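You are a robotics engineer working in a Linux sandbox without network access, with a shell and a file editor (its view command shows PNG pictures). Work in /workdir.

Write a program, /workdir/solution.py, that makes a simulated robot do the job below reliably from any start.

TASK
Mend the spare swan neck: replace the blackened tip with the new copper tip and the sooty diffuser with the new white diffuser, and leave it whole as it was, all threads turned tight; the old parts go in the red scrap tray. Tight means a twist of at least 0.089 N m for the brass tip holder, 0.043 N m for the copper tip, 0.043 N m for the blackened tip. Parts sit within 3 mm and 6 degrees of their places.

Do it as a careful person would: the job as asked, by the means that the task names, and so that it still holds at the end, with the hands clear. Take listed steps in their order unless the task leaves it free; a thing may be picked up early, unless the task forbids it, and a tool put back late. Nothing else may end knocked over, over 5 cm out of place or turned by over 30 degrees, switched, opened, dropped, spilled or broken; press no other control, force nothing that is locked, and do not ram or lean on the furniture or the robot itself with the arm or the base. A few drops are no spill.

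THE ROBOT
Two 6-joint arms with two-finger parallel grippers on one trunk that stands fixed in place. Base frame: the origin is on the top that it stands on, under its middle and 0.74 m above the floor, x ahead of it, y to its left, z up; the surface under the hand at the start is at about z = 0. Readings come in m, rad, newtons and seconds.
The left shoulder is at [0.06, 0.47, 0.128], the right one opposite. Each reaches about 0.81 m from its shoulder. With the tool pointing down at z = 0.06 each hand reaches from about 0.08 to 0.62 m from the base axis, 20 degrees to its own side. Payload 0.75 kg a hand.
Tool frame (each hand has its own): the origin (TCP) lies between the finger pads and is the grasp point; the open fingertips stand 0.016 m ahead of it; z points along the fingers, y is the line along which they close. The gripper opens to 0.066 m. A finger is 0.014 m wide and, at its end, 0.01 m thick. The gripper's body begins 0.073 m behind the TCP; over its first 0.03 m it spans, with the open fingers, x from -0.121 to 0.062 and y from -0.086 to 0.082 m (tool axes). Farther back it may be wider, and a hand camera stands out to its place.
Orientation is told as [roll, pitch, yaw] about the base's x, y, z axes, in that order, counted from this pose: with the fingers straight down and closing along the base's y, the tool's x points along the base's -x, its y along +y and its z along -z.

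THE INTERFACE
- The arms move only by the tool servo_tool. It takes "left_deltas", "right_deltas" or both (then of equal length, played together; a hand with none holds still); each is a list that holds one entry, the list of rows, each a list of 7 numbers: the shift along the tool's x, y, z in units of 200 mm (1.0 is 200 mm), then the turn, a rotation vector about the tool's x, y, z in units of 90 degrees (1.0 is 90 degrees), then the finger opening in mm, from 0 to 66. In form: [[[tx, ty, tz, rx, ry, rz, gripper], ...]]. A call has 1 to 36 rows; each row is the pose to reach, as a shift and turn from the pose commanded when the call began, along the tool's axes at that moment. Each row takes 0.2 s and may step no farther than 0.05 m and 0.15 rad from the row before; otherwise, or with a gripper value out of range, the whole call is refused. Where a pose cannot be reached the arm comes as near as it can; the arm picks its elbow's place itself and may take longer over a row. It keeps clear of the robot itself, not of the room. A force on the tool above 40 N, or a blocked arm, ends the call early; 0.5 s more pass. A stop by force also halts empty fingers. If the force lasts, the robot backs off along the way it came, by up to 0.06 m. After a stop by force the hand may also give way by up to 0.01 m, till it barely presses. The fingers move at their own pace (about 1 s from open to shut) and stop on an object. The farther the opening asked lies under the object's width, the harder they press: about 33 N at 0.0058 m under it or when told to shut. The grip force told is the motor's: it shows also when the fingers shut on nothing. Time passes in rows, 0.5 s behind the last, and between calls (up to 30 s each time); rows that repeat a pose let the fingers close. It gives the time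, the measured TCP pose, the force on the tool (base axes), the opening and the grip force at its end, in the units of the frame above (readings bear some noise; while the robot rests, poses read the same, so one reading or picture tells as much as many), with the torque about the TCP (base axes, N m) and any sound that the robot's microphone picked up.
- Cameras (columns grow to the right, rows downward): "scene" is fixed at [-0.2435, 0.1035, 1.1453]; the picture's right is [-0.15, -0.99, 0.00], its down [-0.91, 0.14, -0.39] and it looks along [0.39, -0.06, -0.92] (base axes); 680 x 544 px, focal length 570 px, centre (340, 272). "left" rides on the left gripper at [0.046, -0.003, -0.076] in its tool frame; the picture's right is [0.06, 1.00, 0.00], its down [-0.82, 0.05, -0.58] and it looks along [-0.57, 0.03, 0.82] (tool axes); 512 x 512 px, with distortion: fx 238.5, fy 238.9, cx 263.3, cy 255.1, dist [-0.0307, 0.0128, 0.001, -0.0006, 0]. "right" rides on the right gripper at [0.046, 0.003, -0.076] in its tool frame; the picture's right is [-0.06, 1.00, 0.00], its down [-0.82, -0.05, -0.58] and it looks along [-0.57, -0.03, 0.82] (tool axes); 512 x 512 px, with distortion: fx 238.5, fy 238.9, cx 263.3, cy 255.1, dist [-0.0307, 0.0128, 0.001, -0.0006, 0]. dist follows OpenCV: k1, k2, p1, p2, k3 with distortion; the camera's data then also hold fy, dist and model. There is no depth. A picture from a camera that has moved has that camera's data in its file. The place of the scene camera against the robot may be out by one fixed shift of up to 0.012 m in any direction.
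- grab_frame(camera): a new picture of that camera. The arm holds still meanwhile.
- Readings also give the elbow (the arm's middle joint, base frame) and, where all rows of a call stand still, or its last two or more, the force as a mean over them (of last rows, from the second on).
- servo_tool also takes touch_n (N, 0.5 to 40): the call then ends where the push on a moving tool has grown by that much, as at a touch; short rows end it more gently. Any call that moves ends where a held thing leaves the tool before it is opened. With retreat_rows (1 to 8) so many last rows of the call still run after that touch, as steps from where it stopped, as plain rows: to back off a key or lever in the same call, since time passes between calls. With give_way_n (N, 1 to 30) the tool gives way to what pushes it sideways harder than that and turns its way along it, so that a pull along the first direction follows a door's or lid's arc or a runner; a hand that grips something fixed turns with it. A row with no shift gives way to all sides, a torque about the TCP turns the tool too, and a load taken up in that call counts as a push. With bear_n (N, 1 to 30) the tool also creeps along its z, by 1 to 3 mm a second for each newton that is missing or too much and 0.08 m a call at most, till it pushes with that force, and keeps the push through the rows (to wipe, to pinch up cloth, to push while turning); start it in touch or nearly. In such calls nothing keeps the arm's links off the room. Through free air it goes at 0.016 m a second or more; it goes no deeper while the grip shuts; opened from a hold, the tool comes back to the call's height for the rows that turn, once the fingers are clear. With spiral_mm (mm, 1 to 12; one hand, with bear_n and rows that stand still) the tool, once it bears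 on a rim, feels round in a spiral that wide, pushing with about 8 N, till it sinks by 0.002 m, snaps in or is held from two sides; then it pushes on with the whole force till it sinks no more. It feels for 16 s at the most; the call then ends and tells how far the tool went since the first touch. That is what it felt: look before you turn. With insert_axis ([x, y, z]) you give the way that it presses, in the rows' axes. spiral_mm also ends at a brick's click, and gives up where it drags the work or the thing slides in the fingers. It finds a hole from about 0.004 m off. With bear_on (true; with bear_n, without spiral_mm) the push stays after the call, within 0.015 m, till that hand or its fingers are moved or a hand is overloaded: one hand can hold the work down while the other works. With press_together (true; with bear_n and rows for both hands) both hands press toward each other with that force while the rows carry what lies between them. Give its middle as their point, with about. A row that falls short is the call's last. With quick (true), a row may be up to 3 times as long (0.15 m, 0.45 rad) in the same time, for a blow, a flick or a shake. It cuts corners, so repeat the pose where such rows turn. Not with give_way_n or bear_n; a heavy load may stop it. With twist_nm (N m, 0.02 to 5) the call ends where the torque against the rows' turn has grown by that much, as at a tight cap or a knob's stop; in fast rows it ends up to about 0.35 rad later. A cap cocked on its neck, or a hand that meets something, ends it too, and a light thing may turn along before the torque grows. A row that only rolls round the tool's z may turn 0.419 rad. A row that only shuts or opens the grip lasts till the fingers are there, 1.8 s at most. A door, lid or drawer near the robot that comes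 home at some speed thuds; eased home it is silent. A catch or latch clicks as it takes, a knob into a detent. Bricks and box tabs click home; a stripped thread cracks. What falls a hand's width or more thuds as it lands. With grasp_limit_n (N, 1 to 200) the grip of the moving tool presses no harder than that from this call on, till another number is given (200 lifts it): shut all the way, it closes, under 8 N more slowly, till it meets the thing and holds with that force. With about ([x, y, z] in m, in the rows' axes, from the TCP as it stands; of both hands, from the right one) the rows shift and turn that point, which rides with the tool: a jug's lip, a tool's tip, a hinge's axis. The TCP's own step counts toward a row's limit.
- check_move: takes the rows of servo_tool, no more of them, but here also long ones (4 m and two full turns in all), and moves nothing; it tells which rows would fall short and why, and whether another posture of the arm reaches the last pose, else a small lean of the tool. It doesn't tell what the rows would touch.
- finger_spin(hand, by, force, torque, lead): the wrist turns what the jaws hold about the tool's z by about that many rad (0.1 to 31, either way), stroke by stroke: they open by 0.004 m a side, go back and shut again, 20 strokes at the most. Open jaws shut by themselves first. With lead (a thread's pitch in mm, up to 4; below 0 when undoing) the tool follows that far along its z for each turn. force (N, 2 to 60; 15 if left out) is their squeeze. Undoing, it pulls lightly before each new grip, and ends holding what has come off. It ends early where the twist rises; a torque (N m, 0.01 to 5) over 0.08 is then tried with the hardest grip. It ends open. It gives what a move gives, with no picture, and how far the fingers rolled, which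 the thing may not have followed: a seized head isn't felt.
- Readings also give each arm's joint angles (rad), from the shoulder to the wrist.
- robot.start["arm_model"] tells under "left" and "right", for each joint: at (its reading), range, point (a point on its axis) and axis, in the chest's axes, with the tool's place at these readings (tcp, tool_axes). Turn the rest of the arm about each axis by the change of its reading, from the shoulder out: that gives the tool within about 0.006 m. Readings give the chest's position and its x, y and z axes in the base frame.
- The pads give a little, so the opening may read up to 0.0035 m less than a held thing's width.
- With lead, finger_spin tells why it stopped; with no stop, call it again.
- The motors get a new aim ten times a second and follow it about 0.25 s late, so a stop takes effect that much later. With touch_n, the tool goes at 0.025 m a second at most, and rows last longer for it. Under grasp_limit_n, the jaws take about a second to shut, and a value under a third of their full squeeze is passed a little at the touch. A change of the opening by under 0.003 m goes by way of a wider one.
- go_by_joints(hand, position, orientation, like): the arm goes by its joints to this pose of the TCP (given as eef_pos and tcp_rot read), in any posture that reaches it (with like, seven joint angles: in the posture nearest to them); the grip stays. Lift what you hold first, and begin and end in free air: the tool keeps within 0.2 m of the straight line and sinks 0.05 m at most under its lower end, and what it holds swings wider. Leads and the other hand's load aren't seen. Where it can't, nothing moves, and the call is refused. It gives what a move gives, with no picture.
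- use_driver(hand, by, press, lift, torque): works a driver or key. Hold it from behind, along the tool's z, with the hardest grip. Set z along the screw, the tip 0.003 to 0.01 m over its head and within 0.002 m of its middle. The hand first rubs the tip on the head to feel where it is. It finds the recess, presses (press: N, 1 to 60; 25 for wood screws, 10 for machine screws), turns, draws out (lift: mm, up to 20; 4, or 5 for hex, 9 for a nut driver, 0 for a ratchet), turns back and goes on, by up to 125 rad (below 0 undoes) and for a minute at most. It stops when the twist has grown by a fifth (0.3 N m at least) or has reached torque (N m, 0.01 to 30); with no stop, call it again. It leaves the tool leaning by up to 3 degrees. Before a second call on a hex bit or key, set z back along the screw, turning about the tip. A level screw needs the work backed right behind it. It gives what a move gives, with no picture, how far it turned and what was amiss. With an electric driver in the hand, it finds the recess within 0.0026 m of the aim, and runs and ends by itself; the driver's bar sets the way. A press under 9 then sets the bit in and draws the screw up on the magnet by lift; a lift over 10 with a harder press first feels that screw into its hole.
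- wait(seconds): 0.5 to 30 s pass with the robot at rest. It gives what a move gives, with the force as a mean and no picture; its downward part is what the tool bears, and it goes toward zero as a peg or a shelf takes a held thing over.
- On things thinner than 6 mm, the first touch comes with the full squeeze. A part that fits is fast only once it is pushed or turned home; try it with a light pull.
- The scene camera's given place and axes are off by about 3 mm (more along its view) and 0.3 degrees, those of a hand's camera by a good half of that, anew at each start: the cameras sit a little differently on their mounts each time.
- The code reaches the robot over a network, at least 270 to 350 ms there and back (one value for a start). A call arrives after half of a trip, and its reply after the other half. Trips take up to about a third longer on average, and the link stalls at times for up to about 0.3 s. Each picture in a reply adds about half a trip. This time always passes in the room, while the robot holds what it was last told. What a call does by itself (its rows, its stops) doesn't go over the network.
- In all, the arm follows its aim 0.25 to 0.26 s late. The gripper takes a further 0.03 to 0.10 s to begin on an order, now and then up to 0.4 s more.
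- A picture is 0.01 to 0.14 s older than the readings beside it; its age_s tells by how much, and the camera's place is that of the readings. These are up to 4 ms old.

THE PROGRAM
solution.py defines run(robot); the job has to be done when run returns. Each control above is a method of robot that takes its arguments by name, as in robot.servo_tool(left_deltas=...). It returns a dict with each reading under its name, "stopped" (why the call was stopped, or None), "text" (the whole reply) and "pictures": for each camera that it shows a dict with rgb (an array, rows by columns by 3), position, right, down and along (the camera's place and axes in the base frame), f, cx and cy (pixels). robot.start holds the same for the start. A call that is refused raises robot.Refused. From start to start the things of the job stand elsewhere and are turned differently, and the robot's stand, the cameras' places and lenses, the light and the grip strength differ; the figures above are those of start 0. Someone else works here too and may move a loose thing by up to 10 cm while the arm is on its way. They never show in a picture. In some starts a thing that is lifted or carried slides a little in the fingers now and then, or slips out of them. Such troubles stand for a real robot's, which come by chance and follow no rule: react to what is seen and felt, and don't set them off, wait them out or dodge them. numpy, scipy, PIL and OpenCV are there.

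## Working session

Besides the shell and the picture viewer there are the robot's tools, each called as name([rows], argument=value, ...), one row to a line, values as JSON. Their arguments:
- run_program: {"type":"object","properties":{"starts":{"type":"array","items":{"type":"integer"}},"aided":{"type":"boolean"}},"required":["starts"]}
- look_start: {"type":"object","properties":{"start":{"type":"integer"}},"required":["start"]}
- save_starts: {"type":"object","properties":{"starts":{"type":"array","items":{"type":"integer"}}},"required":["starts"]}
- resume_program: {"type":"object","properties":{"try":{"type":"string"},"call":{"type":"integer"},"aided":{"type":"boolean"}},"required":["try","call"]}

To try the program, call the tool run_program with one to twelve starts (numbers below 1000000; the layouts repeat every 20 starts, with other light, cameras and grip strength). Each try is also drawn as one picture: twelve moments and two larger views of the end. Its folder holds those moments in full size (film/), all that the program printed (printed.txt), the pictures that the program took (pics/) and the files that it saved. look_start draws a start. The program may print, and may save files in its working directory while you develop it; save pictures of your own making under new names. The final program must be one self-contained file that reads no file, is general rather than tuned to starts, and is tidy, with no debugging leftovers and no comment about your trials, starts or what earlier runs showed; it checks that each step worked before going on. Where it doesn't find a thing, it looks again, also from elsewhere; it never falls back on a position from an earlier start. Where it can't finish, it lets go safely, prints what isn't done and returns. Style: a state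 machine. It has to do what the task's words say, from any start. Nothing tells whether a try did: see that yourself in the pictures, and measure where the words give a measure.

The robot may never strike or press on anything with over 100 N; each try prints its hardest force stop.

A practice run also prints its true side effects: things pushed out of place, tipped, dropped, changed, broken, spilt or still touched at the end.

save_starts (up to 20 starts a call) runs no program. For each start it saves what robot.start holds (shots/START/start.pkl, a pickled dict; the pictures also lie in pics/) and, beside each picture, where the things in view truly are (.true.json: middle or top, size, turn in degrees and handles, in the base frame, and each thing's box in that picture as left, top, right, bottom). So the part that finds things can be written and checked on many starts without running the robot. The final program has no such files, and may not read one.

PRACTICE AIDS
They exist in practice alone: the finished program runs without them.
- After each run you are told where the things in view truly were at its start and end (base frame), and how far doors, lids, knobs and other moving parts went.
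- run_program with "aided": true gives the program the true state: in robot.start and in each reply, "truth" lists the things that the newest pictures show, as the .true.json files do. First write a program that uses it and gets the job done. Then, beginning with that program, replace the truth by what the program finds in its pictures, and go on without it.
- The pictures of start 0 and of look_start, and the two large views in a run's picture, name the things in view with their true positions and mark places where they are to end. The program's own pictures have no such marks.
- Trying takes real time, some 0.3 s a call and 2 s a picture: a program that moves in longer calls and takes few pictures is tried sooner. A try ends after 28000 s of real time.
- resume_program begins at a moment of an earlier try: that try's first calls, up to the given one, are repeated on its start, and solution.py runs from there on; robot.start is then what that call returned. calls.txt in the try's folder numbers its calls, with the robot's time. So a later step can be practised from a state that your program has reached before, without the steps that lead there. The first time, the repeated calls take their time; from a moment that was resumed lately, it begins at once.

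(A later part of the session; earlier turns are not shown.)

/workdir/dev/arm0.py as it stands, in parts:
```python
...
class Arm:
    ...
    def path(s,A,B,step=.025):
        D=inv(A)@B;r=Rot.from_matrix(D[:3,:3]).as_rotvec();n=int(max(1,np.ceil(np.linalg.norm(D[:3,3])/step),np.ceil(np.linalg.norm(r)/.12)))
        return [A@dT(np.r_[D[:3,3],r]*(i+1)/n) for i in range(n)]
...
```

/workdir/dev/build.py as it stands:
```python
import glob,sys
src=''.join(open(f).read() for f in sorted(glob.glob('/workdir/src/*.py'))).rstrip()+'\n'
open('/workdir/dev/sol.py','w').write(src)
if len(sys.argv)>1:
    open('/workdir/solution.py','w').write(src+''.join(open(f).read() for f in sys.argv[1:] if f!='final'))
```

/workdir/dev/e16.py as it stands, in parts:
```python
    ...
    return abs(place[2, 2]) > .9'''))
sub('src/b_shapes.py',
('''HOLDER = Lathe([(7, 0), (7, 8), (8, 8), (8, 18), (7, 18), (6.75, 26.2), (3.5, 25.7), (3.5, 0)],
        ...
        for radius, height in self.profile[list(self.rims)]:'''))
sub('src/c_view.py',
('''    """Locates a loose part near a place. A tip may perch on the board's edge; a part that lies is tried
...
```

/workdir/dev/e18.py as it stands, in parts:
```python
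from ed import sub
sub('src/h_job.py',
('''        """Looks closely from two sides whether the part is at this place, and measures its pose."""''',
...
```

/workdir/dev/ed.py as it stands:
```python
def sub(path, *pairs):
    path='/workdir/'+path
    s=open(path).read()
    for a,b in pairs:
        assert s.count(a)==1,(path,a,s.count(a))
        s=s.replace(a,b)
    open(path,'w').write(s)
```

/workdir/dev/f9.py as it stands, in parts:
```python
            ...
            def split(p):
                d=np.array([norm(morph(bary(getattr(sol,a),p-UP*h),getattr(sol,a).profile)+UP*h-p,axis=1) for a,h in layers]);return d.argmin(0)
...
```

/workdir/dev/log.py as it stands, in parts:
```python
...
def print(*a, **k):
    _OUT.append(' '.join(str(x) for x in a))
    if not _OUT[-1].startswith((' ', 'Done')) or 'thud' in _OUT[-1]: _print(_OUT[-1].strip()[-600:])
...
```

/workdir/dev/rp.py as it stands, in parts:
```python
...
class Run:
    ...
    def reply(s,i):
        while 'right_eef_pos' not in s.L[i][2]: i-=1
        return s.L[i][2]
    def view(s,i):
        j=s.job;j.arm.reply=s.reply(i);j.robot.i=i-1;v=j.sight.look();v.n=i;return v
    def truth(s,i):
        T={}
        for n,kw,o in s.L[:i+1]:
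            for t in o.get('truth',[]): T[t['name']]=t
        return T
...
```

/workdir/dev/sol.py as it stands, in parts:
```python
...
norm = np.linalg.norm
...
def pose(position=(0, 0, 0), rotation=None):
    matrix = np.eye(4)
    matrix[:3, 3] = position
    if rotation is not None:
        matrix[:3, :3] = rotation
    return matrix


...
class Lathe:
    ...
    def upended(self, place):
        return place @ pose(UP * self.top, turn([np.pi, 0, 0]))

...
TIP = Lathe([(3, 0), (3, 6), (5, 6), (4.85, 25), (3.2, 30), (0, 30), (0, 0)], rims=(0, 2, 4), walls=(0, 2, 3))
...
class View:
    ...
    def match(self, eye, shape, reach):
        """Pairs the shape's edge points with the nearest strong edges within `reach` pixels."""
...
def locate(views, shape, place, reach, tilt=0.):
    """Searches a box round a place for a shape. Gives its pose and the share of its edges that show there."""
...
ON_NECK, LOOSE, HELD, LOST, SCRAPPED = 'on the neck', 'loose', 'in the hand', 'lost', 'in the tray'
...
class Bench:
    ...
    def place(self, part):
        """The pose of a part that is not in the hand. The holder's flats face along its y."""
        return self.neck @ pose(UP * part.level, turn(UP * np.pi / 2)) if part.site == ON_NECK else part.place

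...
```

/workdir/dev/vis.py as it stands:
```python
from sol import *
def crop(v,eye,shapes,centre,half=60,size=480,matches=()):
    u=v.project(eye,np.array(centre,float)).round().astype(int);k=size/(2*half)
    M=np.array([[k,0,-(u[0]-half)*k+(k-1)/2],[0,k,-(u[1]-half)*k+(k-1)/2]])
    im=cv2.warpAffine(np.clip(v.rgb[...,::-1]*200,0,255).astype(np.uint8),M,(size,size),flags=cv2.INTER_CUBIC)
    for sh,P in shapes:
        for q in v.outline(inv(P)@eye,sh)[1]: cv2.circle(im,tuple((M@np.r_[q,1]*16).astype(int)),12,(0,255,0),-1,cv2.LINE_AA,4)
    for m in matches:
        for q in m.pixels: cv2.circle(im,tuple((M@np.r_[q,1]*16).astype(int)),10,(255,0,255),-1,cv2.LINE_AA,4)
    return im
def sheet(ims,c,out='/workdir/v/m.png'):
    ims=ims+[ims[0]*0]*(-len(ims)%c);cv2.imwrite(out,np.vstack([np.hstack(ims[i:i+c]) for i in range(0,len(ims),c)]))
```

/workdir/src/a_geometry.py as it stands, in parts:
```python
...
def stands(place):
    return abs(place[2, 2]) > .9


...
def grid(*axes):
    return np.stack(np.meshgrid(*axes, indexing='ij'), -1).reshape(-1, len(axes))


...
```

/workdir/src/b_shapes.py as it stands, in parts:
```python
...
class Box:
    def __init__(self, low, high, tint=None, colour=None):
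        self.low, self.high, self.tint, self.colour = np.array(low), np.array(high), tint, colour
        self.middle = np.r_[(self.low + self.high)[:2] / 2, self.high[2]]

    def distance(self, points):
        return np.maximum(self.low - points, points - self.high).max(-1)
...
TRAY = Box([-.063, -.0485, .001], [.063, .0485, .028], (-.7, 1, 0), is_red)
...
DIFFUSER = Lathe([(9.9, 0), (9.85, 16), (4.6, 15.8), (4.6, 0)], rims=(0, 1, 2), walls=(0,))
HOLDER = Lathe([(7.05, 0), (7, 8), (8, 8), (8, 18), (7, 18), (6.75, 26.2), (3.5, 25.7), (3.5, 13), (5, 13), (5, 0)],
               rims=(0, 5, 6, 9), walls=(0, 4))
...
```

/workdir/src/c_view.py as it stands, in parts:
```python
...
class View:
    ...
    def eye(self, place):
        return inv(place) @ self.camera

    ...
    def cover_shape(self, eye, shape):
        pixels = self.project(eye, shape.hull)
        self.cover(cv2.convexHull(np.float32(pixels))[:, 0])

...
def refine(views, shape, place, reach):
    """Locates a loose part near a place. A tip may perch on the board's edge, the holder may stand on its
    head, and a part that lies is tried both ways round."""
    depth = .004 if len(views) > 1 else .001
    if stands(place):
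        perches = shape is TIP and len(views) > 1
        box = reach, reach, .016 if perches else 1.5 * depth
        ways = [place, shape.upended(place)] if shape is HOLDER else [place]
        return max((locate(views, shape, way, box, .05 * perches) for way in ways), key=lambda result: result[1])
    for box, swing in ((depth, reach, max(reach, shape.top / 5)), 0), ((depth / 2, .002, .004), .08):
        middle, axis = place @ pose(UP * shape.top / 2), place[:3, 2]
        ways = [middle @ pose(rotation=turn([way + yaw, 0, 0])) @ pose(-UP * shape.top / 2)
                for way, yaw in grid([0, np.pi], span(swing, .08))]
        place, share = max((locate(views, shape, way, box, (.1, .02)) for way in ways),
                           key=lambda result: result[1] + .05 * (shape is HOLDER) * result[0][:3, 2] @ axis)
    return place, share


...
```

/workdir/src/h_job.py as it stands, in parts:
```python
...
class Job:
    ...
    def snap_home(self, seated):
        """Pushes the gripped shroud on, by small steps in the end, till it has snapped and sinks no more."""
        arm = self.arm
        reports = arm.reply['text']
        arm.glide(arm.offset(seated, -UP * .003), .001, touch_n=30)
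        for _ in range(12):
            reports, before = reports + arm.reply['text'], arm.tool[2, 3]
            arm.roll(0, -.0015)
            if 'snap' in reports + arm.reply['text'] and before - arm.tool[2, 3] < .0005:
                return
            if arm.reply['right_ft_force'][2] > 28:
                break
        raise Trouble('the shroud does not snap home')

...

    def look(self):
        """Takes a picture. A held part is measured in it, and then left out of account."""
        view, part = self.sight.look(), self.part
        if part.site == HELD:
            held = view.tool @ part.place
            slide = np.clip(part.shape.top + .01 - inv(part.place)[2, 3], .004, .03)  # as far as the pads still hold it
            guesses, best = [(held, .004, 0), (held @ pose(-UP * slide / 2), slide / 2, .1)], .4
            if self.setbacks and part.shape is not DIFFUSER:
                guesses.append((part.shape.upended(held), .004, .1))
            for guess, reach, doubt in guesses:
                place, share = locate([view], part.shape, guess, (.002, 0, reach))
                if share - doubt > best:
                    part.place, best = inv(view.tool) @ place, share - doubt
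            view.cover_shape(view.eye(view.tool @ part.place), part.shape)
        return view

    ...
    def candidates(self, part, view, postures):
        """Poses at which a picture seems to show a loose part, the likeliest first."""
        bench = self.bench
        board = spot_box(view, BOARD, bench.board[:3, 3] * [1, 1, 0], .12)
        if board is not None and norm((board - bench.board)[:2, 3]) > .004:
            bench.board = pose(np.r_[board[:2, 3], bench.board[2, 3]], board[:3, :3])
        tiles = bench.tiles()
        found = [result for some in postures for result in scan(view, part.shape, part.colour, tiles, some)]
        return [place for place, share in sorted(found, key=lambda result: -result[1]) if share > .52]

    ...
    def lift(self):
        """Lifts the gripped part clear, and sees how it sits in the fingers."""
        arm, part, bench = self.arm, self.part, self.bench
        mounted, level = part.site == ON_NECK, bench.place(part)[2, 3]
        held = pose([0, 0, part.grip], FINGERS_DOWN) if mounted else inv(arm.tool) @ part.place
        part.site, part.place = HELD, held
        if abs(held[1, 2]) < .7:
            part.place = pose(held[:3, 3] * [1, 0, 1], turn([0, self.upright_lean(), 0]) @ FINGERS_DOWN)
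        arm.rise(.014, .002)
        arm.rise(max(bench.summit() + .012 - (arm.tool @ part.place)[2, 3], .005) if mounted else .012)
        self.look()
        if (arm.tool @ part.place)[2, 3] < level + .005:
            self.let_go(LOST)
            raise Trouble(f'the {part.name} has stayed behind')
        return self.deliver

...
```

```bash
cd /workdir; awk '/\[7[0-9][0-9]\]/{f=1} f' runs/064_start1403/detail.txt | cut -c1-230 | head -90; cat dev/t74.py; cat dev/rp.py
```

```text
    refine [705] at [ 123.2 -367.1   -1.9] moved [-0.   0.5  1.9] axis [ -1.2  -0.  100. ] share 0.89
  [705] t=1622 -> grip_loose  tool [ 160.6 -308.1  139.4] w 0.0497 coppe[ 130 -366   15]/-117/0
    grip 22 [1.1, -0.38, 2.73, -0.04, 0.95, -0.16] z [-0.05, -0.19, -0.98] room 10.0
    grip_loose [732] at [ 123.5 -366.8   -1.9] moved [0.3 0.3 0. ] tilt [-0.7 -0. ] share 0.96
  [738] t=1660 -> lift  tool [ 124.6 -364.    23.5] w 0.0085 coppe[ 131 -366   15]/-118/0
    look [741] at [ 125.4 -361.5   25.1] moved [ 0.4 -0.   0.2] tilt [-0.2 -0.3] share 0.75
  [741] t=1665 -> deliver  tool [ 125.9 -359.1   50.3] w 0.0085 
      [744] heard: thud
park: the part has slipped out of the fingers
  [747] t=1681 -> find  tool [ 261.1 -530.3  153.6] w 0.0210 coppe[ 197 -505   15]/-3/180
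    shows_on_neck [756] at [153.2 -81.  160.9] moved [ 0.6  1.2 -2.5] tilt [0. 0.] share 0.36
    candidates [760] [([190.0, -507.0, -4.0], [0.0, 0.0, 1.0])]
    refine [765] at [ 188.6 -506.8   -1.2] moved [-1.   0.3  2.6] axis [ -0.2   0.7 100. ] share 0.47
    candidates [767] []
    candidates [770] [([202.0, 3.0, 21.0], [-1.0, 0.2, -0.0]), ([180.0, 11.0, 21.0], [0.7, -0.7, -0.0]), ([179.0, 11.0, 21.0], [0.8, -0.6, -0.0])]
    refine [776] at [212.4   3.1  21.6] moved [10.8  0.2  0.4] axis [-91.   41.4   0.1] share 0.37
    refine [783] at [193.1  15.8  21.3] moved [13.4  4.9 -0. ] axis [ 59.3 -80.5  -0.1] share 0.38
    candidates [786] [([188.0, 109.0, 5.0], [-0.6, -0.8, -0.0]), ([238.0, -12.0, -4.0], [0.0, 0.0, 1.0]), ([157.0, 86.0, 5.0], [0.2, 1.0, 0.0])]
    refine [792] at [193.  109.2   9.6] moved [5.3 0.1 4.4] axis [-64.8 -76.1   0.3] share 0.53
    refine [799] at [229.9 -21.7  10.9] moved [-8.3 -9.7 14.6] axis [-9.5 -2.  99.5] share 0.32
    candidates [802] []
    candidates [804] [([190.0, -507.0, -4.0], [-0.0, -0.0, 1.0]), ([190.0, -504.0, 1.0], [-0.0, -1.0, 0.0])]
    refine [810] at [ 186.5 -497.5    2.8] moved [-3.2  6.1  1.5] axis [  9.2 -99.6   0.6] share 0.28
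    candidates [813] [([188.0, -507.0, -4.0], [-0.0, 0.0, 1.0])]
    candidates [815] [([65.0, -59.0, 1.0], [0.8, 0.6, -0.0]), ([64.0, -57.0, 1.0], [0.9, 0.5, -0.0]), ([65.0, -58.0, 1.0], [0.8, 0.6, -0.0])]
    refine [821] at [ 98.2 -44.5   1.3] moved [33.3 14.1  0. ] axis [-78.  -62.6   0.1] share 0.22
    candidates [825] []
    candidates [827] [([190.0, -507.0, -4.0], [0.0, 0.0, 1.0]), ([193.0, -507.0, 1.0], [-1.0, -0.0, 0.0]), ([168.0, -507.0, 1.0], [1.0, -0.0, 0.0])]
    refine [833] at [ 153.  -505.7    1.3] moved [-39.6   1.6  -0. ] axis [99.2 13.  -0.1] share 0.35
    candidates [836] [([98.0, 139.0, 5.0], [0.1, 1.0, 0.0]), ([96.0, 133.0, 5.0], [0.2, 1.0, 0.0]), ([96.0, 133.0, 5.0], [0.2, 1.0, 0.0])]
    refine [842] at [ 96.  131.1   4.4] moved [-2.2 -8.2 -1. ] axis [13.1 99.1  0.6] share 0.64
    candidates [846] []
  [846] t=2003 -> grip_loose  tool [ 199.7 -599.6  269.8] w 0.0499 coppe[ 197 -505   15]/-3/180
    grip 2 [1.5, 1.4, -0.09, 0.03, 2.09, 0.1] z [-0.04, -0.29, -0.96] room -4.3
    grip_loose [852] at [ 99.1 127.4   4.4] moved [ 0.  -3.5 -3.3] tilt [ 7.5 56.8] share 0.63
grip_loose: the hand does not come to its place
  [857] t=2042 -> find  tool [ 92.7  36.  141.5] w 0.0359 coppe[ 197 -505   15]/-3/180
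    refine [865] at [ 99.6 144.9   5.2] moved [ 0.5 17.5  0.8] axis [-12.9 -99.2  -1.4] share 0.51
    candidates [868] [([154.0, 96.0, 5.0], [-0.3, 1.0, -0.0]), ([151.0, 90.0, 5.0], [-0.2, 1.0, 0.0]), ([151.0, 90.0, 5.0], [-0.2, 1.0, 0.0])]
    refine [874] at [152.2  91.2   5.5] moved [-1.4 -4.4  0.2] axis [-26.7  96.4   0.3] share 0.47
    candidates [877] [([156.0, 157.0, 0.0], [0.0, -0.0, 1.0]), ([102.0, 152.0, 5.0], [-0.4, -0.9, -0.0]), ([119.0, 218.0, 5.0], [-0.4, -0.9, 0.0])]
    refine [883] at [145.4 146.3 -13.8] moved [-10.2 -10.6 -14. ] axis [ -1.3  -2.2 100. ] share 0.45
    refine [890] at [100.8 144.5   6.2] moved [-1.6 -7.8  0.8] axis [-38.3 -92.4  -0.1] share 0.45
    candidates [893] [([201.0, -0.0, 21.0], [-0.9, 0.4, 0.0]), ([177.0, 22.0, 1.0], [1.0, -0.3, -0.0]), ([180.0, 10.0, 21.0], [0.7, -0.7, -0.0])]
    refine [899] at [214.8   0.5  21.7] moved [13.6  0.6  0.4] axis [-85.4  52.    0.2] share 0.39
    refine [906] at [213.1   9.7   0.3] moved [ 36.4 -12.6  -0.9] axis [-98.7  15.9   0.2] share 0.39
    candidates [909] [([153.0, 101.0, 5.0], [0.8, -0.5, 0.0]), ([165.0, 114.0, 5.0], [0.2, -1.0, -0.0]), ([165.0, 117.0, 5.0], [-0.1, -1.0, -0.0])]
    refine [915] at [149.1 101.4   3.4] moved [-4.3  0.2 -1.7] axis [ 84.2 -54.    0.1] share 0.56
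    refine [922] at [177.  115.7   4.3] moved [11.9  1.9 -1.1] axis [ 20.6 -97.9  -0.9] share 0.51
    candidates [925] []
    candidates [927] [([190.0, -507.0, -4.0], [-0.0, -0.0, 1.0]), ([190.0, -504.0, 1.0], [-0.1, -1.0, 0.0]), ([187.0, -525.0, 1.0], [0.2, 1.0, 0.0])]
    refine [933] at [ 188.8 -507.1   -0.2] moved [-1.2 -0.2  3.4] axis [  0.7  -1.1 100. ] share 0.47
    refine [940] at [ 187.1 -497.6    3.7] moved [-2.9  6.3  2.4] axis [  7.7 -99.7   0.6] share 0.30
    candidates [943] [([189.0, -507.0, -4.0], [-0.0, 0.0, 1.0])]
    candidates [945] [([78.0, -51.0, -4.0], [-0.0, -0.0, 1.0]), ([65.0, -55.0, 1.0], [0.9, 0.4, -0.0]), ([87.0, -37.0, 1.0], [-0.7, -0.7, 0.0])]
    refine [951] at [ 83.9 -55.7  -5.6] moved [ 5.8 -5.1 -1.8] axis [ 1.7 -4.2 99.9] share 0.24
    refine [958] at [ 76.6 -60.8   1.8] moved [11.9 -6.1  0.4] axis [79.8 60.3 -0.3] share 0.23
    candidates [962] []
    candidates [964] [([189.0, -507.0, -4.0], [0.0, 0.0, 1.0]), ([169.0, -510.0, 1.0], [1.0, 0.2, -0.0]), ([193.0, -508.0, 1.0], [-1.0, 0.0, 0.0])]
    refine [970] at [ 189.6 -508.7    4.1] moved [20.9  0.8  2.9] axis [-99.8  -6.4   0.8] share 0.36
    candidates [973] [([97.0, 139.0, 1.0], [0.2, 1.0, 0.0]), ([97.0, 139.0, 1.0], [0.2, 1.0, 0.0]), ([97.0, 139.0, 1.0], [0.2, 1.0, 0.0])]
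    refine [979] at [ 96.5 131.3   1.9] moved [-0.3 -7.6  0.5] axis [ 8.5 99.6 -0. ] share 0.59
    candidates [983] []
  [983] t=2431 -> grip_loose  tool [ 199.2 -599.9  270.1] w 0.0500 coppe[ 197 -505   15]/-3/180
grip_loose: the hand cannot get at the copper tip
  [987] t=2451 -> find  tool [ 199.5 -600.3  290.5] w 0.0620 coppe[ 197 -505   15]/-3/180
    refine [994] at [ 99.8 156.5   2.9] moved [ 3.3 25.2  1. ] axis [-16.  -98.7   0.3] share 0.56
    candidates [997] [([260.0, -85.0, 1.0], [-0.6, -0.8, 0.0]), ([152.0, 99.0, 5.0], [-0.2, 1.0, -0.0]), ([255.0, -108.0, 1.0], [-0.1, 1.0, -0.0])]
    refine [1003] at [253.6 -70.4   1.8] moved [-6.8 14.7  0.5] axis [-55.6 -83.1  -0.1] share 0.31
    refine [1010] at [147.9  91.9   6.3] moved [-4.2 -6.6  1.1] axis [-20.4  97.9   0.3] share 0.49
    candidates [1013] [([91.0, 113.0, 5.0], [0.1, 1.0, 0.0]), ([105.0, 172.0, 5.0], [0.3, 1.0, 0.0]), ([100.0, 153.0, 1.0], [-0.3, -0.9, 0.0])]
    refine [1019] at [ 92.1 106.7   8.6] moved [ 0.7 -6.   3.3] axis [18.1 98.3  1.6] share 0.46
    refine [1026] at [106.2 171.8   5.4] moved [ 1.2 -0.3  0. ] axis [18.7 98.2  0.5] share 0.00
    candidates [1029] [([175.0, 23.0, 1.0], [1.0, -0.3, -0.0]), ([175.0, 21.0, 1.0], [1.0, -0.1, 0.0]), ([204.0, 22.0, 1.0], [-1.0, -0.1, 0.0])]
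    refine [1035] at [211.6   6.5   0.8] moved [ 36.4 -16.5  -0.5] axis [-90.   43.7  -0.1] share 0.26
    candidates [1038] []
    candidates [1040] []
    candidates [1042] [([190.0, -507.0, -4.0], [-0.0, -0.0, 1.0]), ([190.0, -506.0, -3.0], [-0.0, -0.0, 1.0]), ([190.0, -503.0, 1.0], [-0.1, -1.0, 0.0])]
    refine [1048] at [ 188.4 -506.9   -0.1] moved [-1.5 -0.4  3.4] axis [  1.4  -1.  100. ] share 0.47
    candidates [1051] [([189.0, -507.0, -4.0], [-0.0, 0.0, 1.0])]
    candidates [1053] [([64.0, -56.0, 1.0], [0.8, 0.5, -0.0]), ([70.0, -62.0, 1.0], [0.2, 1.0, -0.0]), ([98.0, -65.0, 21.0], [-0.8, 0.6, 0.0])]
    refine [1059] at [ 78.8 -59.9   1.9] moved [14.7 -4.1  0.6] axis [78.1 62.5  0. ] share 0.20
    refine [1066] at [ 77.5 -71.8   1.3] moved [  7.4 -10.1   0. ] axis [45.3 89.2 -0.1] share 0.27
    candidates [1070] []
    candidates [1072] [([189.0, -508.0, -4.0], [0.0, 0.0, 1.0]), ([196.0, -506.0, 1.0], [-1.0, -0.1, 0.0]), ([168.0, -509.0, 1.0], [1.0, 0.1, 0.0])]
    refine [1078] at [ 191.  -508.4    4.8] moved [-4.7 -2.   3.6] axis [-99.9   2.9   1.3] share 0.36
    candidates [1081] [([96.0, 136.0, 1.0], [0.2, 1.0, 0.0]), ([96.0, 136.0, 1.0], [0.2, 1.0, 0.0]), ([96.0, 136.0, 1.0], [0.2, 1.0, 0.0])]
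    refine [1087] at [ 99.4 156.7   3.3] moved [ 3.2 20.6  2. ] axis [-13.9 -99.   -0.6] share 0.62
    candidates [1091] [([189.0, -506.0, -4.0], [-0.0, 0.0, 1.0])]
  [1091] t=2790 -> grip_loose  tool [ 199.9 -600.4  269.8] w 0.0499 coppe[ 197 -505   15]/-3/180
from rp import *
import pickle
def restore(r,name,k):
    job=r.job;b=job.bench;a=job.arm
    snap=pickle.load(open(f'/workdir/runs/{name}/snap.pkl','rb'))
    parts, b.leaflet, b.scrap_area, b.neck, b.board, b.tray, a.chain.errors, job.sight.mount, left, a.opening, a.command, a.least_width, nm = pickle.loads(snap[k])
    for part,(site,place,level) in zip(b.parts,parts): part.site,part.place,part.level=site,place,level
    job.plan=job.plan[len(job.plan)-left:];job.surveyed=True;job.part,job.goal,_=job.plan[0];a.reply=r.reply(k)
    return job
if __name__=='__main__':
    name='057_start1109';r=Run(name);job=restore(r,name,291);part=job.part;arm=job.arm;b=job.bench
    print(b.neck[:3,3],np.degrees(bearing(b.neck[:3,0])),b.leaflet[:3,3],apply(inv(b.neck),part.place[:3,3]),inv(b.neck)[:3,:3]@part.place[:3,2])
    out=[]
    for cost,grip in job.lying_grips():
        tool=arm.chain.true_pose(grip);o=part.width_for(tool)+.016
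        pts,need=hand_points(o);P=apply(tool,pts)
        g={n:(box.distance(apply(inv(pl),P))-need).min()*1000 for n,box,pl in (('plate',PLATE,b.neck),('clamp',CLAMP,b.neck),('tube',TUBE,b.neck),('neck',NECK.bounds,b.neck),('leaf',LEAFLET,b.leaflet),('board',BOARD,b.board))}
        out.append((b.room(tool,o,part)*1000,cost,grip,tool[:3,2],g))
    for o in sorted(out,key=lambda o:-o[0])[:14]: print('%.1f %.1f'%o[:2],o[2],o[3],{k:round(v) for k,v in o[4].items() if v<15})
    r.show([285,291],2)
from vis import *
import pickle,os,time,sys
np.set_printoptions(precision=2,suppress=True,linewidth=220)
LAY=pickle.load(open('/workdir/dev/layouts.pkl','rb'))
class Rep:
    Refused=KeyError
    def __init__(s,L): s.L=L;s.i=0;s.start=L[0][2]
    def __getattr__(s,n):
        def f(**kw):
            s.i+=1;assert s.L[s.i][0]==n,(s.i,n,s.L[s.i][0]);return s.L[s.i][2]
        return f
class Run:
    def __init__(s,name):
        d=f'/workdir/runs/{name}/';s.L=pickle.load(open(d+'log.pkl','rb'));s.job=j=Job(Rep(s.L));s.F=pickle.load(open(d+'fits.pkl','rb'))
        if not os.path.exists(d+'cal.pkl'):
            j.survey();pickle.dump((j.arm.chain.errors,j.sight.mount,j.bench.neck,j.bench.board,j.bench.tray),open(d+'cal.pkl','wb'))
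        j.arm.chain.errors,j.sight.mount,j.bench.neck,j.bench.board,j.bench.tray,*rest=pickle.load(open(d+'cal.pkl','rb'));j.bench.leaflet=rest[0] if rest else pose([.35,-.07,0],turn([0,.56,0]))
        s.pics=[i for i,(n,_,_) in enumerate(s.L) if n=='grab_frame']
    def reply(s,i):
        while 'right_eef_pos' not in s.L[i][2]: i-=1
        return s.L[i][2]
    def view(s,i):
        j=s.job;j.arm.reply=s.reply(i);j.robot.i=i-1;v=j.sight.look();v.n=i;return v
    def truth(s,i):
        T={}
        for n,kw,o in s.L[:i+1]:
            for t in o.get('truth',[]): T[t['name']]=t
        return T
    def show(s,ids,c=3,size=512):
        ims=[]
        for i in ids:
            im=cv2.resize(s.L[i][2]['pictures']['right']['rgb'][...,::-1].copy(),(size,size));cv2.putText(im,str(i),(5,20),0,.7,(0,255,255),2);ims.append(im)
        sheet(ims,c)
```

```bash
cd /workdir/dev; cat > t80.py <<'E'
from rp import *
import re,glob
def one(name):
    try: r=Run(name)
    except Exception as e: return []
    out=[]
    for l in open(f'/workdir/runs/{name}/detail.txt'):
        m=re.match(r'\s+refine \[(\d+)\] at \[(.*?)\] moved \[(.*?)\] axis \[(.*?)\] share (.*)',l)
        if not m: continue
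        k=int(m[1]);at=np.array(m[2].split(),float)/1000;mv=np.array(m[3].split(),float)/1000;ax=np.array(m[4].split(),float)
        if ax[2]<90: continue
        T=r.truth(k); t=[v for n,v in T.items() if 'copper' in n]
        if not t or norm((np.array(t[0]['centre'])-at)[:2])>.02 or abs(t[0]['tilt']-90)<45: continue
        j=max(i for i in r.pics if i<k)
        vs=[r.view(j),r.view(k)]
        P=pose(at-mv)
        a=locate(vs,TIP,P,(.01,.01,.016),.05);b=locate(vs,TIP,TIP.upended(P),(.01,.01,.016),.05)
        out.append('%s %d tilt %d up %.2f down %.2f'%(name,k,t[0]['tilt'],a[1],b[1]))
    return out
if __name__=='__main__':
    from multiprocessing import Pool
    names=[os.path.basename(d) for d in sorted(glob.glob('/workdir/runs/06[04]_*'))]
    for o in Pool(4).map(one,names): print('\n'.join(o[:5]))
E
python3 build.py; time python3 t80.py
```

```text
060_start1193 396 tilt 0 up 0.97 down 0.80
060_start1277 430 tilt 0 up 0.92 down 0.80
060_start1298 385 tilt 0 up 0.96 down 0.77
060_start1361 496 tilt 0 up 0.86 down 0.81
060_start1361 651 tilt 0 up 0.94 down 0.76
064_start1382 455 tilt 0 up 0.94 down 0.76
064_start1403 705 tilt 0 up 0.90 down 0.84
064_start1403 765 tilt 180 up 0.52 down 0.64
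064_start1403 933 tilt 180 up 0.46 down 0.64
064_start1403 1048 tilt 180 up 0.49 down 0.58
064_start1403 1163 tilt 180 up 0.52 down 0.63
064_start1424 411 tilt 0 up 0.95 down 0.83
064_start1445 370 tilt 0 up 0.94 down 0.78
064_start1466 391 tilt 0 up 0.93 down 0.76
064_start1466 508 tilt 0 up 0.97 down 0.76
064_start1466 607 tilt 0 up 0.92 down 0.73
064_start1466 704 tilt 0 up 0.93 down 0.73
064_start1487 589 tilt 0 up 0.98 down 0.81
064_start1508 415 tilt 0 up 0.79 down 0.67
064_start1508 557 tilt 0 up 0.33 down 0.34
064_start1529 651 tilt 0 up 0.95 down 0.79
064_start1529 712 tilt 0 up 0.86 down 0.64
064_start1529 1014 tilt 0 up 0.97 down 0.83
064_start1529 1123 tilt 0 up 0.97 down 0.82
064_start1550 32 tilt 0 up 0.85 down 0.80
064_start1571 381 tilt 0 up 0.94 down 0.77
real	0m17.392s
user	0m24.720s
sys	0m4.004s
```

```bash
cd /workdir/dev; python3 - <<'E'
from ed import sub
sub('src/h_job.py',
("if 'snap' in reports + arm.reply['text'] and before", "if 'snap' in reports and before"),
('''    def look(self):
        """Takes a picture. A held part is measured in it, and then left out of account."""
''','''    def look(self, either_way=False):
        """Takes a picture. A held part is measured in it, if need be either way round, and then left out of account."""
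'''),
("            if self.setbacks and part.shape is not DIFFUSER:\n","            if either_way and part.shape is not DIFFUSER:\n"),
('''        mounted, level = part.site == ON_NECK, bench.place(part)[2, 3]
''','''        mounted, level, lying = part.site == ON_NECK, bench.place(part)[2, 3], not stands(bench.place(part))
'''),
('''.005) if mounted else .012)
        self.look()
''','''.005) if mounted else .012)
        self.look(either_way=lying)
'''),
('''        tiles = bench.tiles()
        found = [''','''        if part not in (bench.old_tip, bench.old_diffuser):
            view.cover_shape(view.eye(bench.tray), TRAY)
        tiles = bench.tiles()
        found = ['''),
)
sub('src/b_shapes.py',
('''        self.middle = np.r_[(self.low + self.high)[:2] / 2, self.high[2]]
''','''        self.middle = np.r_[(self.low + self.high)[:2] / 2, self.high[2]]
        self.hull = grid(*zip(low, high))
'''))
sub('src/c_view.py',
('''A tip may perch on the board's edge, the holder may stand on its
    head, and a part that lies is tried both ways round."""''','''A tip may perch on the board's edge, it or the holder may stand on
    its head, and a part that lies is tried both ways round."""'''),
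('''        ways = [place, shape.upended(place)] if shape is HOLDER else [place]
        return max((locate(views, shape, way, box, .05 * perches) for way in ways), key=lambda result: result[1])
''','''        ways = [place, shape.upended(place)] if perches or shape is HOLDER else [place]
        return max((locate(views, shape, way, box, .05 * perches) for way in ways),
                   key=lambda result: result[1] + .02 * perches * result[0][2, 2])
'''))
E
cd ..; awk 'length>120' src/*.py; sed -n 1,96p src/a_geometry.py | grep -n "def grid" -A4; cat > dev/x7.py <<'E'


RESUME = ('064_start1403', 747)
E
python3 dev/build.py dev/log.py dev/x7.py; python3 -c "import solution"
```

```text
77:def grid(*axes):
78-    return np.stack(np.meshgrid(*axes, indexing='ij'), -1).reshape(-1, len(axes))
79-
80-
81-def span(half, step):
```

resume_program(try="064_start1403", call=747, aided=true)

```text
start 1403: the program ran to its end; ended at 2916 s after 540 calls; force stops 0; side effects: none; picture: runs/065_start1403/film.png
truly, at the start (base frame, m): swan neck holder middle [0.18, -0.064, 0.075], turned -144.0 degrees; white diffuser middle [0.109, -0.234, 0.028], turned -106.0 degrees; copper tip middle [0.13, -0.366, 0.015], turned -117.0 degrees; nickel gas shroud middle [0.159, -0.079, 0.154], turned -144.0 degrees; red scrap tray top [0.157, 0.155, 0.004], turned -104.0 degrees; neck leaflet middle [0.447, -0.086, 0.133], turned -91.0 degrees; spares board middle [0.101, -0.261, 0.013], turned -106.0 degrees
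truly, at the end (base frame, m): swan neck holder middle [0.18, -0.064, 0.075], turned -144.0 degrees; white diffuser middle [0.159, -0.08, 0.136], turned -118.0 degrees; brass tip holder middle [0.186, -0.153, 0.008], turned -20.0 degrees; copper tip middle [0.267, -0.528, 0.015], turned -125.0 degrees; nickel gas shroud middle [0.288, -0.217, 0.014], turned 137.0 degrees; blackened tip middle [0.161, 0.165, 0.009], turned 171.0 degrees; sooty diffuser middle [0.153, 0.139, 0.012], turned -155.0 degrees; red scrap tray top [0.157, 0.158, 0.004], turned -104.0 degrees; spares board middle [0.101, -0.261, 0.013], turned -106.0 degrees; neck leaflet middle [0.447, -0.086, 0.133], turned -91.0 degrees
screw: the thread of the copper tip has not caught
screw: the thread of the copper tip has not caught
screw: the thread of the copper tip has not caught
screw: the thread of the copper tip has not caught
screw: the thread of the copper tip has not caught
screw: the thread of the copper tip has not caught
screw: the thread of the copper tip has not caught
screw: the thread of the copper tip has not caught
screw: the thread of the copper tip has not caught
screw: the thread of the copper tip has not caught
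screw: the thread of the copper tip has not caught
screw: the thread of the copper tip has not caught
screw: the thread of the copper tip has not caught
Not done: screw the copper tip in; push the shroud on
cpu 78 calls 1288 pics 215
```

```bash
cd /workdir; grep -v "candidates\|    look" runs/065_start1403/detail.txt | cut -c1-250 | head -70; echo ======; awk '/DROP \[508/{f=1} f' runs/064_start1403/detail.txt | grep -v "    look" | cut -c1-330 | head -50
```

```text
    shows_on_neck [756] at [153.7 -80.3 162.1] moved [-0.5  1.3 -1.3] tilt [0. 0.] share 0.23
    refine [765] at [ 257.3 -529.5   -2.1] moved [-0.1  0.2  1.6] axis [  0.1  -0.1 100. ] share 0.97
  [765] t=1728 -> grip_loose  tool [ 258.4 -529.9  139.6] w 0.0506 coppe[ 264 -528   15]/117/0
    grip 1 [-0.29, -0.23, 2.58, 0.01, 0.75, 0.03] z [-0.0, 0.0, -1.0] room 5.3
    grip_loose [771] at [ 257.4 -529.6   -2.1] moved [ 0.1 -0.1 -0. ] tilt [ 0.1 -0. ] share 0.89
  [773] t=1750 -> lift  tool [ 257.1 -529.7   22.6] w 0.0084 coppe[ 264 -528   15]/117/0
  [776] t=1754 -> deliver  tool [ 257.6 -530.    48.5] w 0.0084 
    track_neck [786] at [152.6 -79.8  -2.6] moved [ 0.6 -0.1  0. ] tilt [0. 0.] share 0.60
    track_neck [788] at [152.6 -79.8  -2.6] moved [-0.  0. -0.] tilt [0. 0.] share 0.61
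    lower left -6.8 calls 1 [False]
  [791] t=1787 -> screw  tool [153.3 -79.  184.1] w 0.0084 
    pull True [183.0, 184.1]
    pull True [184.1, 189.2]
screw: the thread of the copper tip has not caught
  [798] t=1805 -> deliver  tool [153.5 -78.  209.6] w 0.0084 
    track_neck [804] at [152.7 -79.9  -2.6] moved [0.4 0.5 0. ] tilt [0. 0.] share 0.60
    track_neck [807] at [152.7 -79.8  -2.6] moved [-0.  -0.1 -0. ] tilt [0. 0.] share 0.62
    lower left -6.7 calls 1 [False]
  [812] t=1837 -> screw  tool [153.5 -78.4 185.7] w 0.0084 
    pull True [184.2, 185.8]
    pull True [185.8, 190.5]
screw: the thread of the copper tip has not caught
  [819] t=1855 -> park  tool [153.1 -79.  210.3] w 0.0084 
    set_down [30.7, 31.0, 29.8, 27.4, 26.1, 25.4, 25.2, 25.1] [-3.5, 2.0, 19.6]
    park [836] at [ 260.9 -530.1   -3.3] moved [-0.4 -0.3 -0. ] tilt [-0.4  0.2] share 0.96
  [836] t=1888 -> find  tool [ 259.7 -529.3   56.5] w 0.0286 coppe[ 268 -528   15]/118/0
    refine [844] at [ 260.6 -529.7   -2.7] moved [-0.3  0.4  0.6] axis [ -0.1  -0.2 100. ] share 0.93
  [844] t=1905 -> grip_loose  tool [ 260.8 -530.1  140.2] w 0.0504 coppe[ 268 -528   15]/118/0
    grip 1 [-0.29, -0.22, 2.57, 0.01, 0.75, 0.63] z [-0.0, 0.0, -1.0] room 10.5
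    grip_loose [850] at [ 260.9 -529.7   -2.7] moved [ 0.3  0.1 -0. ] tilt [-0.  -0.1] share 0.89
  [854] t=1931 -> lift  tool [ 260.6 -529.5   22.3] w 0.0084 coppe[ 267 -528   15]/118/0
  [857] t=1936 -> deliver  tool [ 261.  -529.7   49.5] w 0.0084 
    track_neck [864] at [152.7 -79.9  -2.6] moved [ 0.5  0.  -0. ] tilt [0. 0.] share 0.61
    track_neck [867] at [152.9 -79.7  -2.6] moved [-0.2 -0.   0. ] tilt [0. 0.] share 0.61
    lower left -4.8 calls 1 [False]
  [871] t=1968 -> screw  tool [153.3 -79.  185.7] w 0.0084 
    pull True [182.5, 184.4]
    pull True [184.4, 190.2]
screw: the thread of the copper tip has not caught
  [878] t=1987 -> deliver  tool [153.5 -79.2 210.4] w 0.0084 
    track_neck [885] at [152.5 -79.8  -2.6] moved [ 0.7 -0.   0. ] tilt [0. 0.] share 0.62
    track_neck [887] at [152.6 -79.7  -2.6] moved [-0.1 -0.  -0. ] tilt [0. 0.] share 0.56
    lower left -5.5 calls 1 [False]
  [889] t=2013 -> screw  tool [152.8 -79.5 184.9] w 0.0084 
    pull True [182.5, 184.3]
    pull True [184.3, 187.5]
screw: the thread of the copper tip has not caught
  [896] t=2032 -> park  tool [152.7 -79.8 207. ] w 0.0084 
    set_down [29.4, 27.7, 26.5, 25.3, 24.4, 24.3] [-3.8, 0.4, 18.2]
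    park [911] at [ 260.4 -530.    -2.8] moved [-0.4 -0.2 -0. ] tilt [-0.1 -0. ] share 0.96
  [911] t=2062 -> find  tool [ 260.2 -529.9   57.4] w 0.0286 coppe[ 267 -528   15]/149/0
    refine [919] at [ 260.3 -529.8   -2.5] moved [-0.2  0.2  0.3] axis [ -0.2  -0.  100. ] share 0.90
  [919] t=2079 -> grip_loose  tool [ 260.4 -530.2  140.2] w 0.0506 coppe[ 267 -528   15]/149/0
    grip 1 [-0.29, -0.22, 2.57, 0.01, 0.75, 0.33] z [-0.0, 0.0, -1.0] room 5.0
    grip_loose [925] at [ 260.4 -529.8   -2.5] moved [ 0.1  0.1 -0. ] tilt [-0.1 -0. ] share 0.93
  [928] t=2103 -> lift  tool [ 260.8 -530.    22.9] w 0.0084 coppe[ 267 -528   15]/149/0
  [931] t=2107 -> deliver  tool [ 261.  -530.5   49.2] w 0.0083 
    track_neck [937] at [152.4 -79.7  -2.6] moved [ 0.3  0.2 -0. ] tilt [0. 0.] share 0.64
    track_neck [939] at [152.7 -79.7  -2.6] moved [-0.2  0.2 -0. ] tilt [0. 0.] share 0.62
    lower left -4.9 calls 1 [False]
  [943] t=2135 -> screw  tool [153.1 -79.2 187.8] w 0.0085 
    pull True [184.8, 186.0]
    pull True [186.0, 189.9]
screw: the thread of the copper tip has not caught
  [950] t=2154 -> deliver  tool [153.3 -80.  208.9] w 0.0085 
    track_neck [956] at [152.7 -79.7  -2.6] moved [0.5 0.7 0. ] tilt [0. 0.] share 0.61
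    track_neck [959] at [152.8 -79.7  -2.6] moved [-0.1  0.1 -0. ] tilt [0. 0.] share 0.61
    lower left -4.5 calls 1 [False]
  [961] t=2181 -> screw  tool [152.6 -78.8 188.3] w 0.0085 
    pull True [184.3, 186.3]
======
DROP [508] white diffuser at [152.9 -79.1 137.7]
    lower left 12.6 calls 1 [True]
mount: the white diffuser does not go on
  [510] t=1239 -> deliver  tool [151.9 -81.4 178.9] w 0.0183 
    track_neck [514] at [152.5 -79.6  -2.6] moved [ 0.3 -0.2 -0. ] tilt [-0.  0.] share 0.78
    track_neck [519] at [152.7 -79.3  -2.6] moved [-0.3 -0.1 -0. ] tilt [-0.  0.] share 0.78
  [519] t=1252 -> park  tool [152.6 -79.7 180.5] w 0.0183 
    set_down [34.4, 36.0, 34.6, 36.5, 34.7, 33.2, 32.9, 30.6, 29.6, 28.6, 28.6] [-3.6, -0.4, 7.1]
    park [538] at [ 380.2 -419.2   -4.1] moved [-0.2  0.1  0. ] tilt [-0.2 -0. ] share 0.80
  [538] t=1284 -> find  tool [ 379.1 -419.2   41.6] w 0.0381 white[ 386 -417    8]/177/0
    refine [546] at [ 379.7 -419.3   -4.3] moved [-0.5 -0.  -0.2] axis [ -0.4  -0.1 100. ] share 0.86
  [546] t=1302 -> grip_loose  tool [ 380.2 -419.   140.6] w 0.0502 white[ 386 -417    8]/177/0
    grip 1 [0.16, 0.13, 2.17, 0.01, 0.8, 0.03] z [-0.0, -0.0, -1.0] room 4.4
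    grip_loose [552] at [ 380.3 -419.2   -4.3] moved [0.6 0.  0. ] tilt [-0.2 -0. ] share 0.82
  [555] t=1322 -> lift  tool [ 380.5 -419.3   16.4] w 0.0179 white[ 386 -418    8]/177/0
  [558] t=1326 -> deliver  tool [ 380.8 -419.7   41.9] w 0.0179 
    track_neck [563] at [152.5 -79.6  -2.6] moved [ 0.4 -0.2 -0. ] tilt [-0.  0.] share 0.79
    track_neck [565] at [152.7 -79.5  -2.6] moved [-0.2  0.  -0. ] tilt [-0.  0.] share 0.78
    lower left -1.3 calls 1 [False]
  [569] t=1353 -> check  tool [152.5 -79.3 147.4] w 0.0379 
    shows_on_neck [577] at [152.6 -79.9 124.5] moved [  0.4   0.1 -11.9] tilt [-0.  0.] share 0.80
  [577] t=1371 -> next_step  tool [152.4 -79.6 192.6] w 0.0379 swan [180 -64  75]/-144/0 white[159 -80 136]/-118/0 coppe[ 130 -366   15]/-117/0 nicke[ 276 -419   42]/119/0 red s[157 159  14]/-104/0 black[162 165   9]/171/90 brass[ 269 -529   13]/-16/0 sooty[152 137  12]/-166/0
Done: fit the white diffuser
    refine [586] at [ 261.3 -530.5   -3.5] moved [ 1.4 -0.2  1.7] axis [  0.2  -0.2 100. ] share 0.73
  [586] t=1393 -> grip_loose  tool [ 260.8 -530.3  140.5] w 0.0501 brass[ 269 -529   13]/-16/0
    grip 1 [-0.29, -0.21, 2.57, 0.01, 0.73, 1.08] z [-0.0, 0.0, -1.0] room 7.7
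    grip_loose [592] at [ 261.9 -530.6   -3.5] moved [0.6 0.  0. ] tilt [ 0.1 -0.1] share 0.88
  [594] t=1412 -> lift  tool [ 261.7 -530.5   19.7] w 0.0153 brass[ 268 -529   13]/-16/0
  [597] t=1417 -> deliver  tool [ 261.5 -530.5   46. ] w 0.0153 
    track_neck [605] at [152.6 -79.   -2.6] moved [-0.1 -0.6 -0. ] tilt [-0.  0.] share 0.71
    track_neck [607] at [152.6 -79.2  -2.6] moved [0.1 0.1 0. ] tilt [-0.  0.] share 0.68
    lower left -0.5 calls 1 [False]
  [610] t=1448 -> screw  tool [153.  -78.8 168.6] w 0.0153 
    pull False [168.4, 168.5, 168.4]
    track_neck [618] at [153.  -79.   -2.6] moved [-0.4  0.1 -0. ] tilt [0. 0.] share 0.73
    track_neck [624] at [153.  -79.2  -2.6] moved [ 0.1  0.1 -0. ] tilt [0. 0.] share 0.73
    track_neck [630] at [152.8 -79.2  -2.6] moved [ 0.2 -0.1 -0. ] tilt [0. 0.] share 0.74
    tighten False 1 -1 3
    track_neck [639] at [152.8 -79.3  -2.6] moved [ 0.   0.1 -0. ] tilt [0. 0.] share 0.70
    tighten True 6 7 0 3 5 2 5 1 2 -3 4 2 0 2 6 -2 5 4 6 2 5 3 3 2 4 2 0 5 3 1 2 3 3 3 0 4 5 12 9 11 17 7 19 9 20 16 25
  [689] t=1585 -> check  tool [152.4 -79.2 165.9] w 0.0336 
    shows_on_neck [697] at [152.8 -79.4 140.3] moved [ 0.1 -0.5 -3.7] tilt [0. 0.] share 0.74
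  [697] t=1603 -> next_step  tool [152.7 -79.7 200.4] w 0.0336 swan [180 -64  75]/-144/0 white[158 -80 136]/-119/0 coppe[ 130 -366   15]/-117/0 nicke[ 276 -419   42]/119/0 red s[157 159  14]/-104/0 black[162 165   9]/171/90 brass[159 -79 157]/-82/0 sooty[152 137  12]/-166/0
Done: screw the holder on
    refine [705] at [ 123.2 -367.1   -1.9] moved [-0.   0.5  1.9] axis [ -1.2  -0.  100. ] share 0.89
  [705] t=1622 -> grip_loose  tool [ 160.6 -308.1  139.4] w 0.0497 coppe[ 130 -366   15]/-117/0
    grip 22 [1.1, -0.38, 2.73, -0.04, 0.95, -0.16] z [-0.05, -0.19, -0.98] room 10.0
    grip_loose [732] at [ 123.5 -366.8   -1.9] moved [0.3 0.3 0. ] tilt [-0.7 -0. ] share 0.96
  [738] t=1660 -> lift  tool [ 124.6 -364.    23.5] w 0.0085 coppe[ 131 -366   15]/-118/0
  [741] t=1665 -> deliver  tool [ 125.9 -359.1   50.3] w 0.0085 
```

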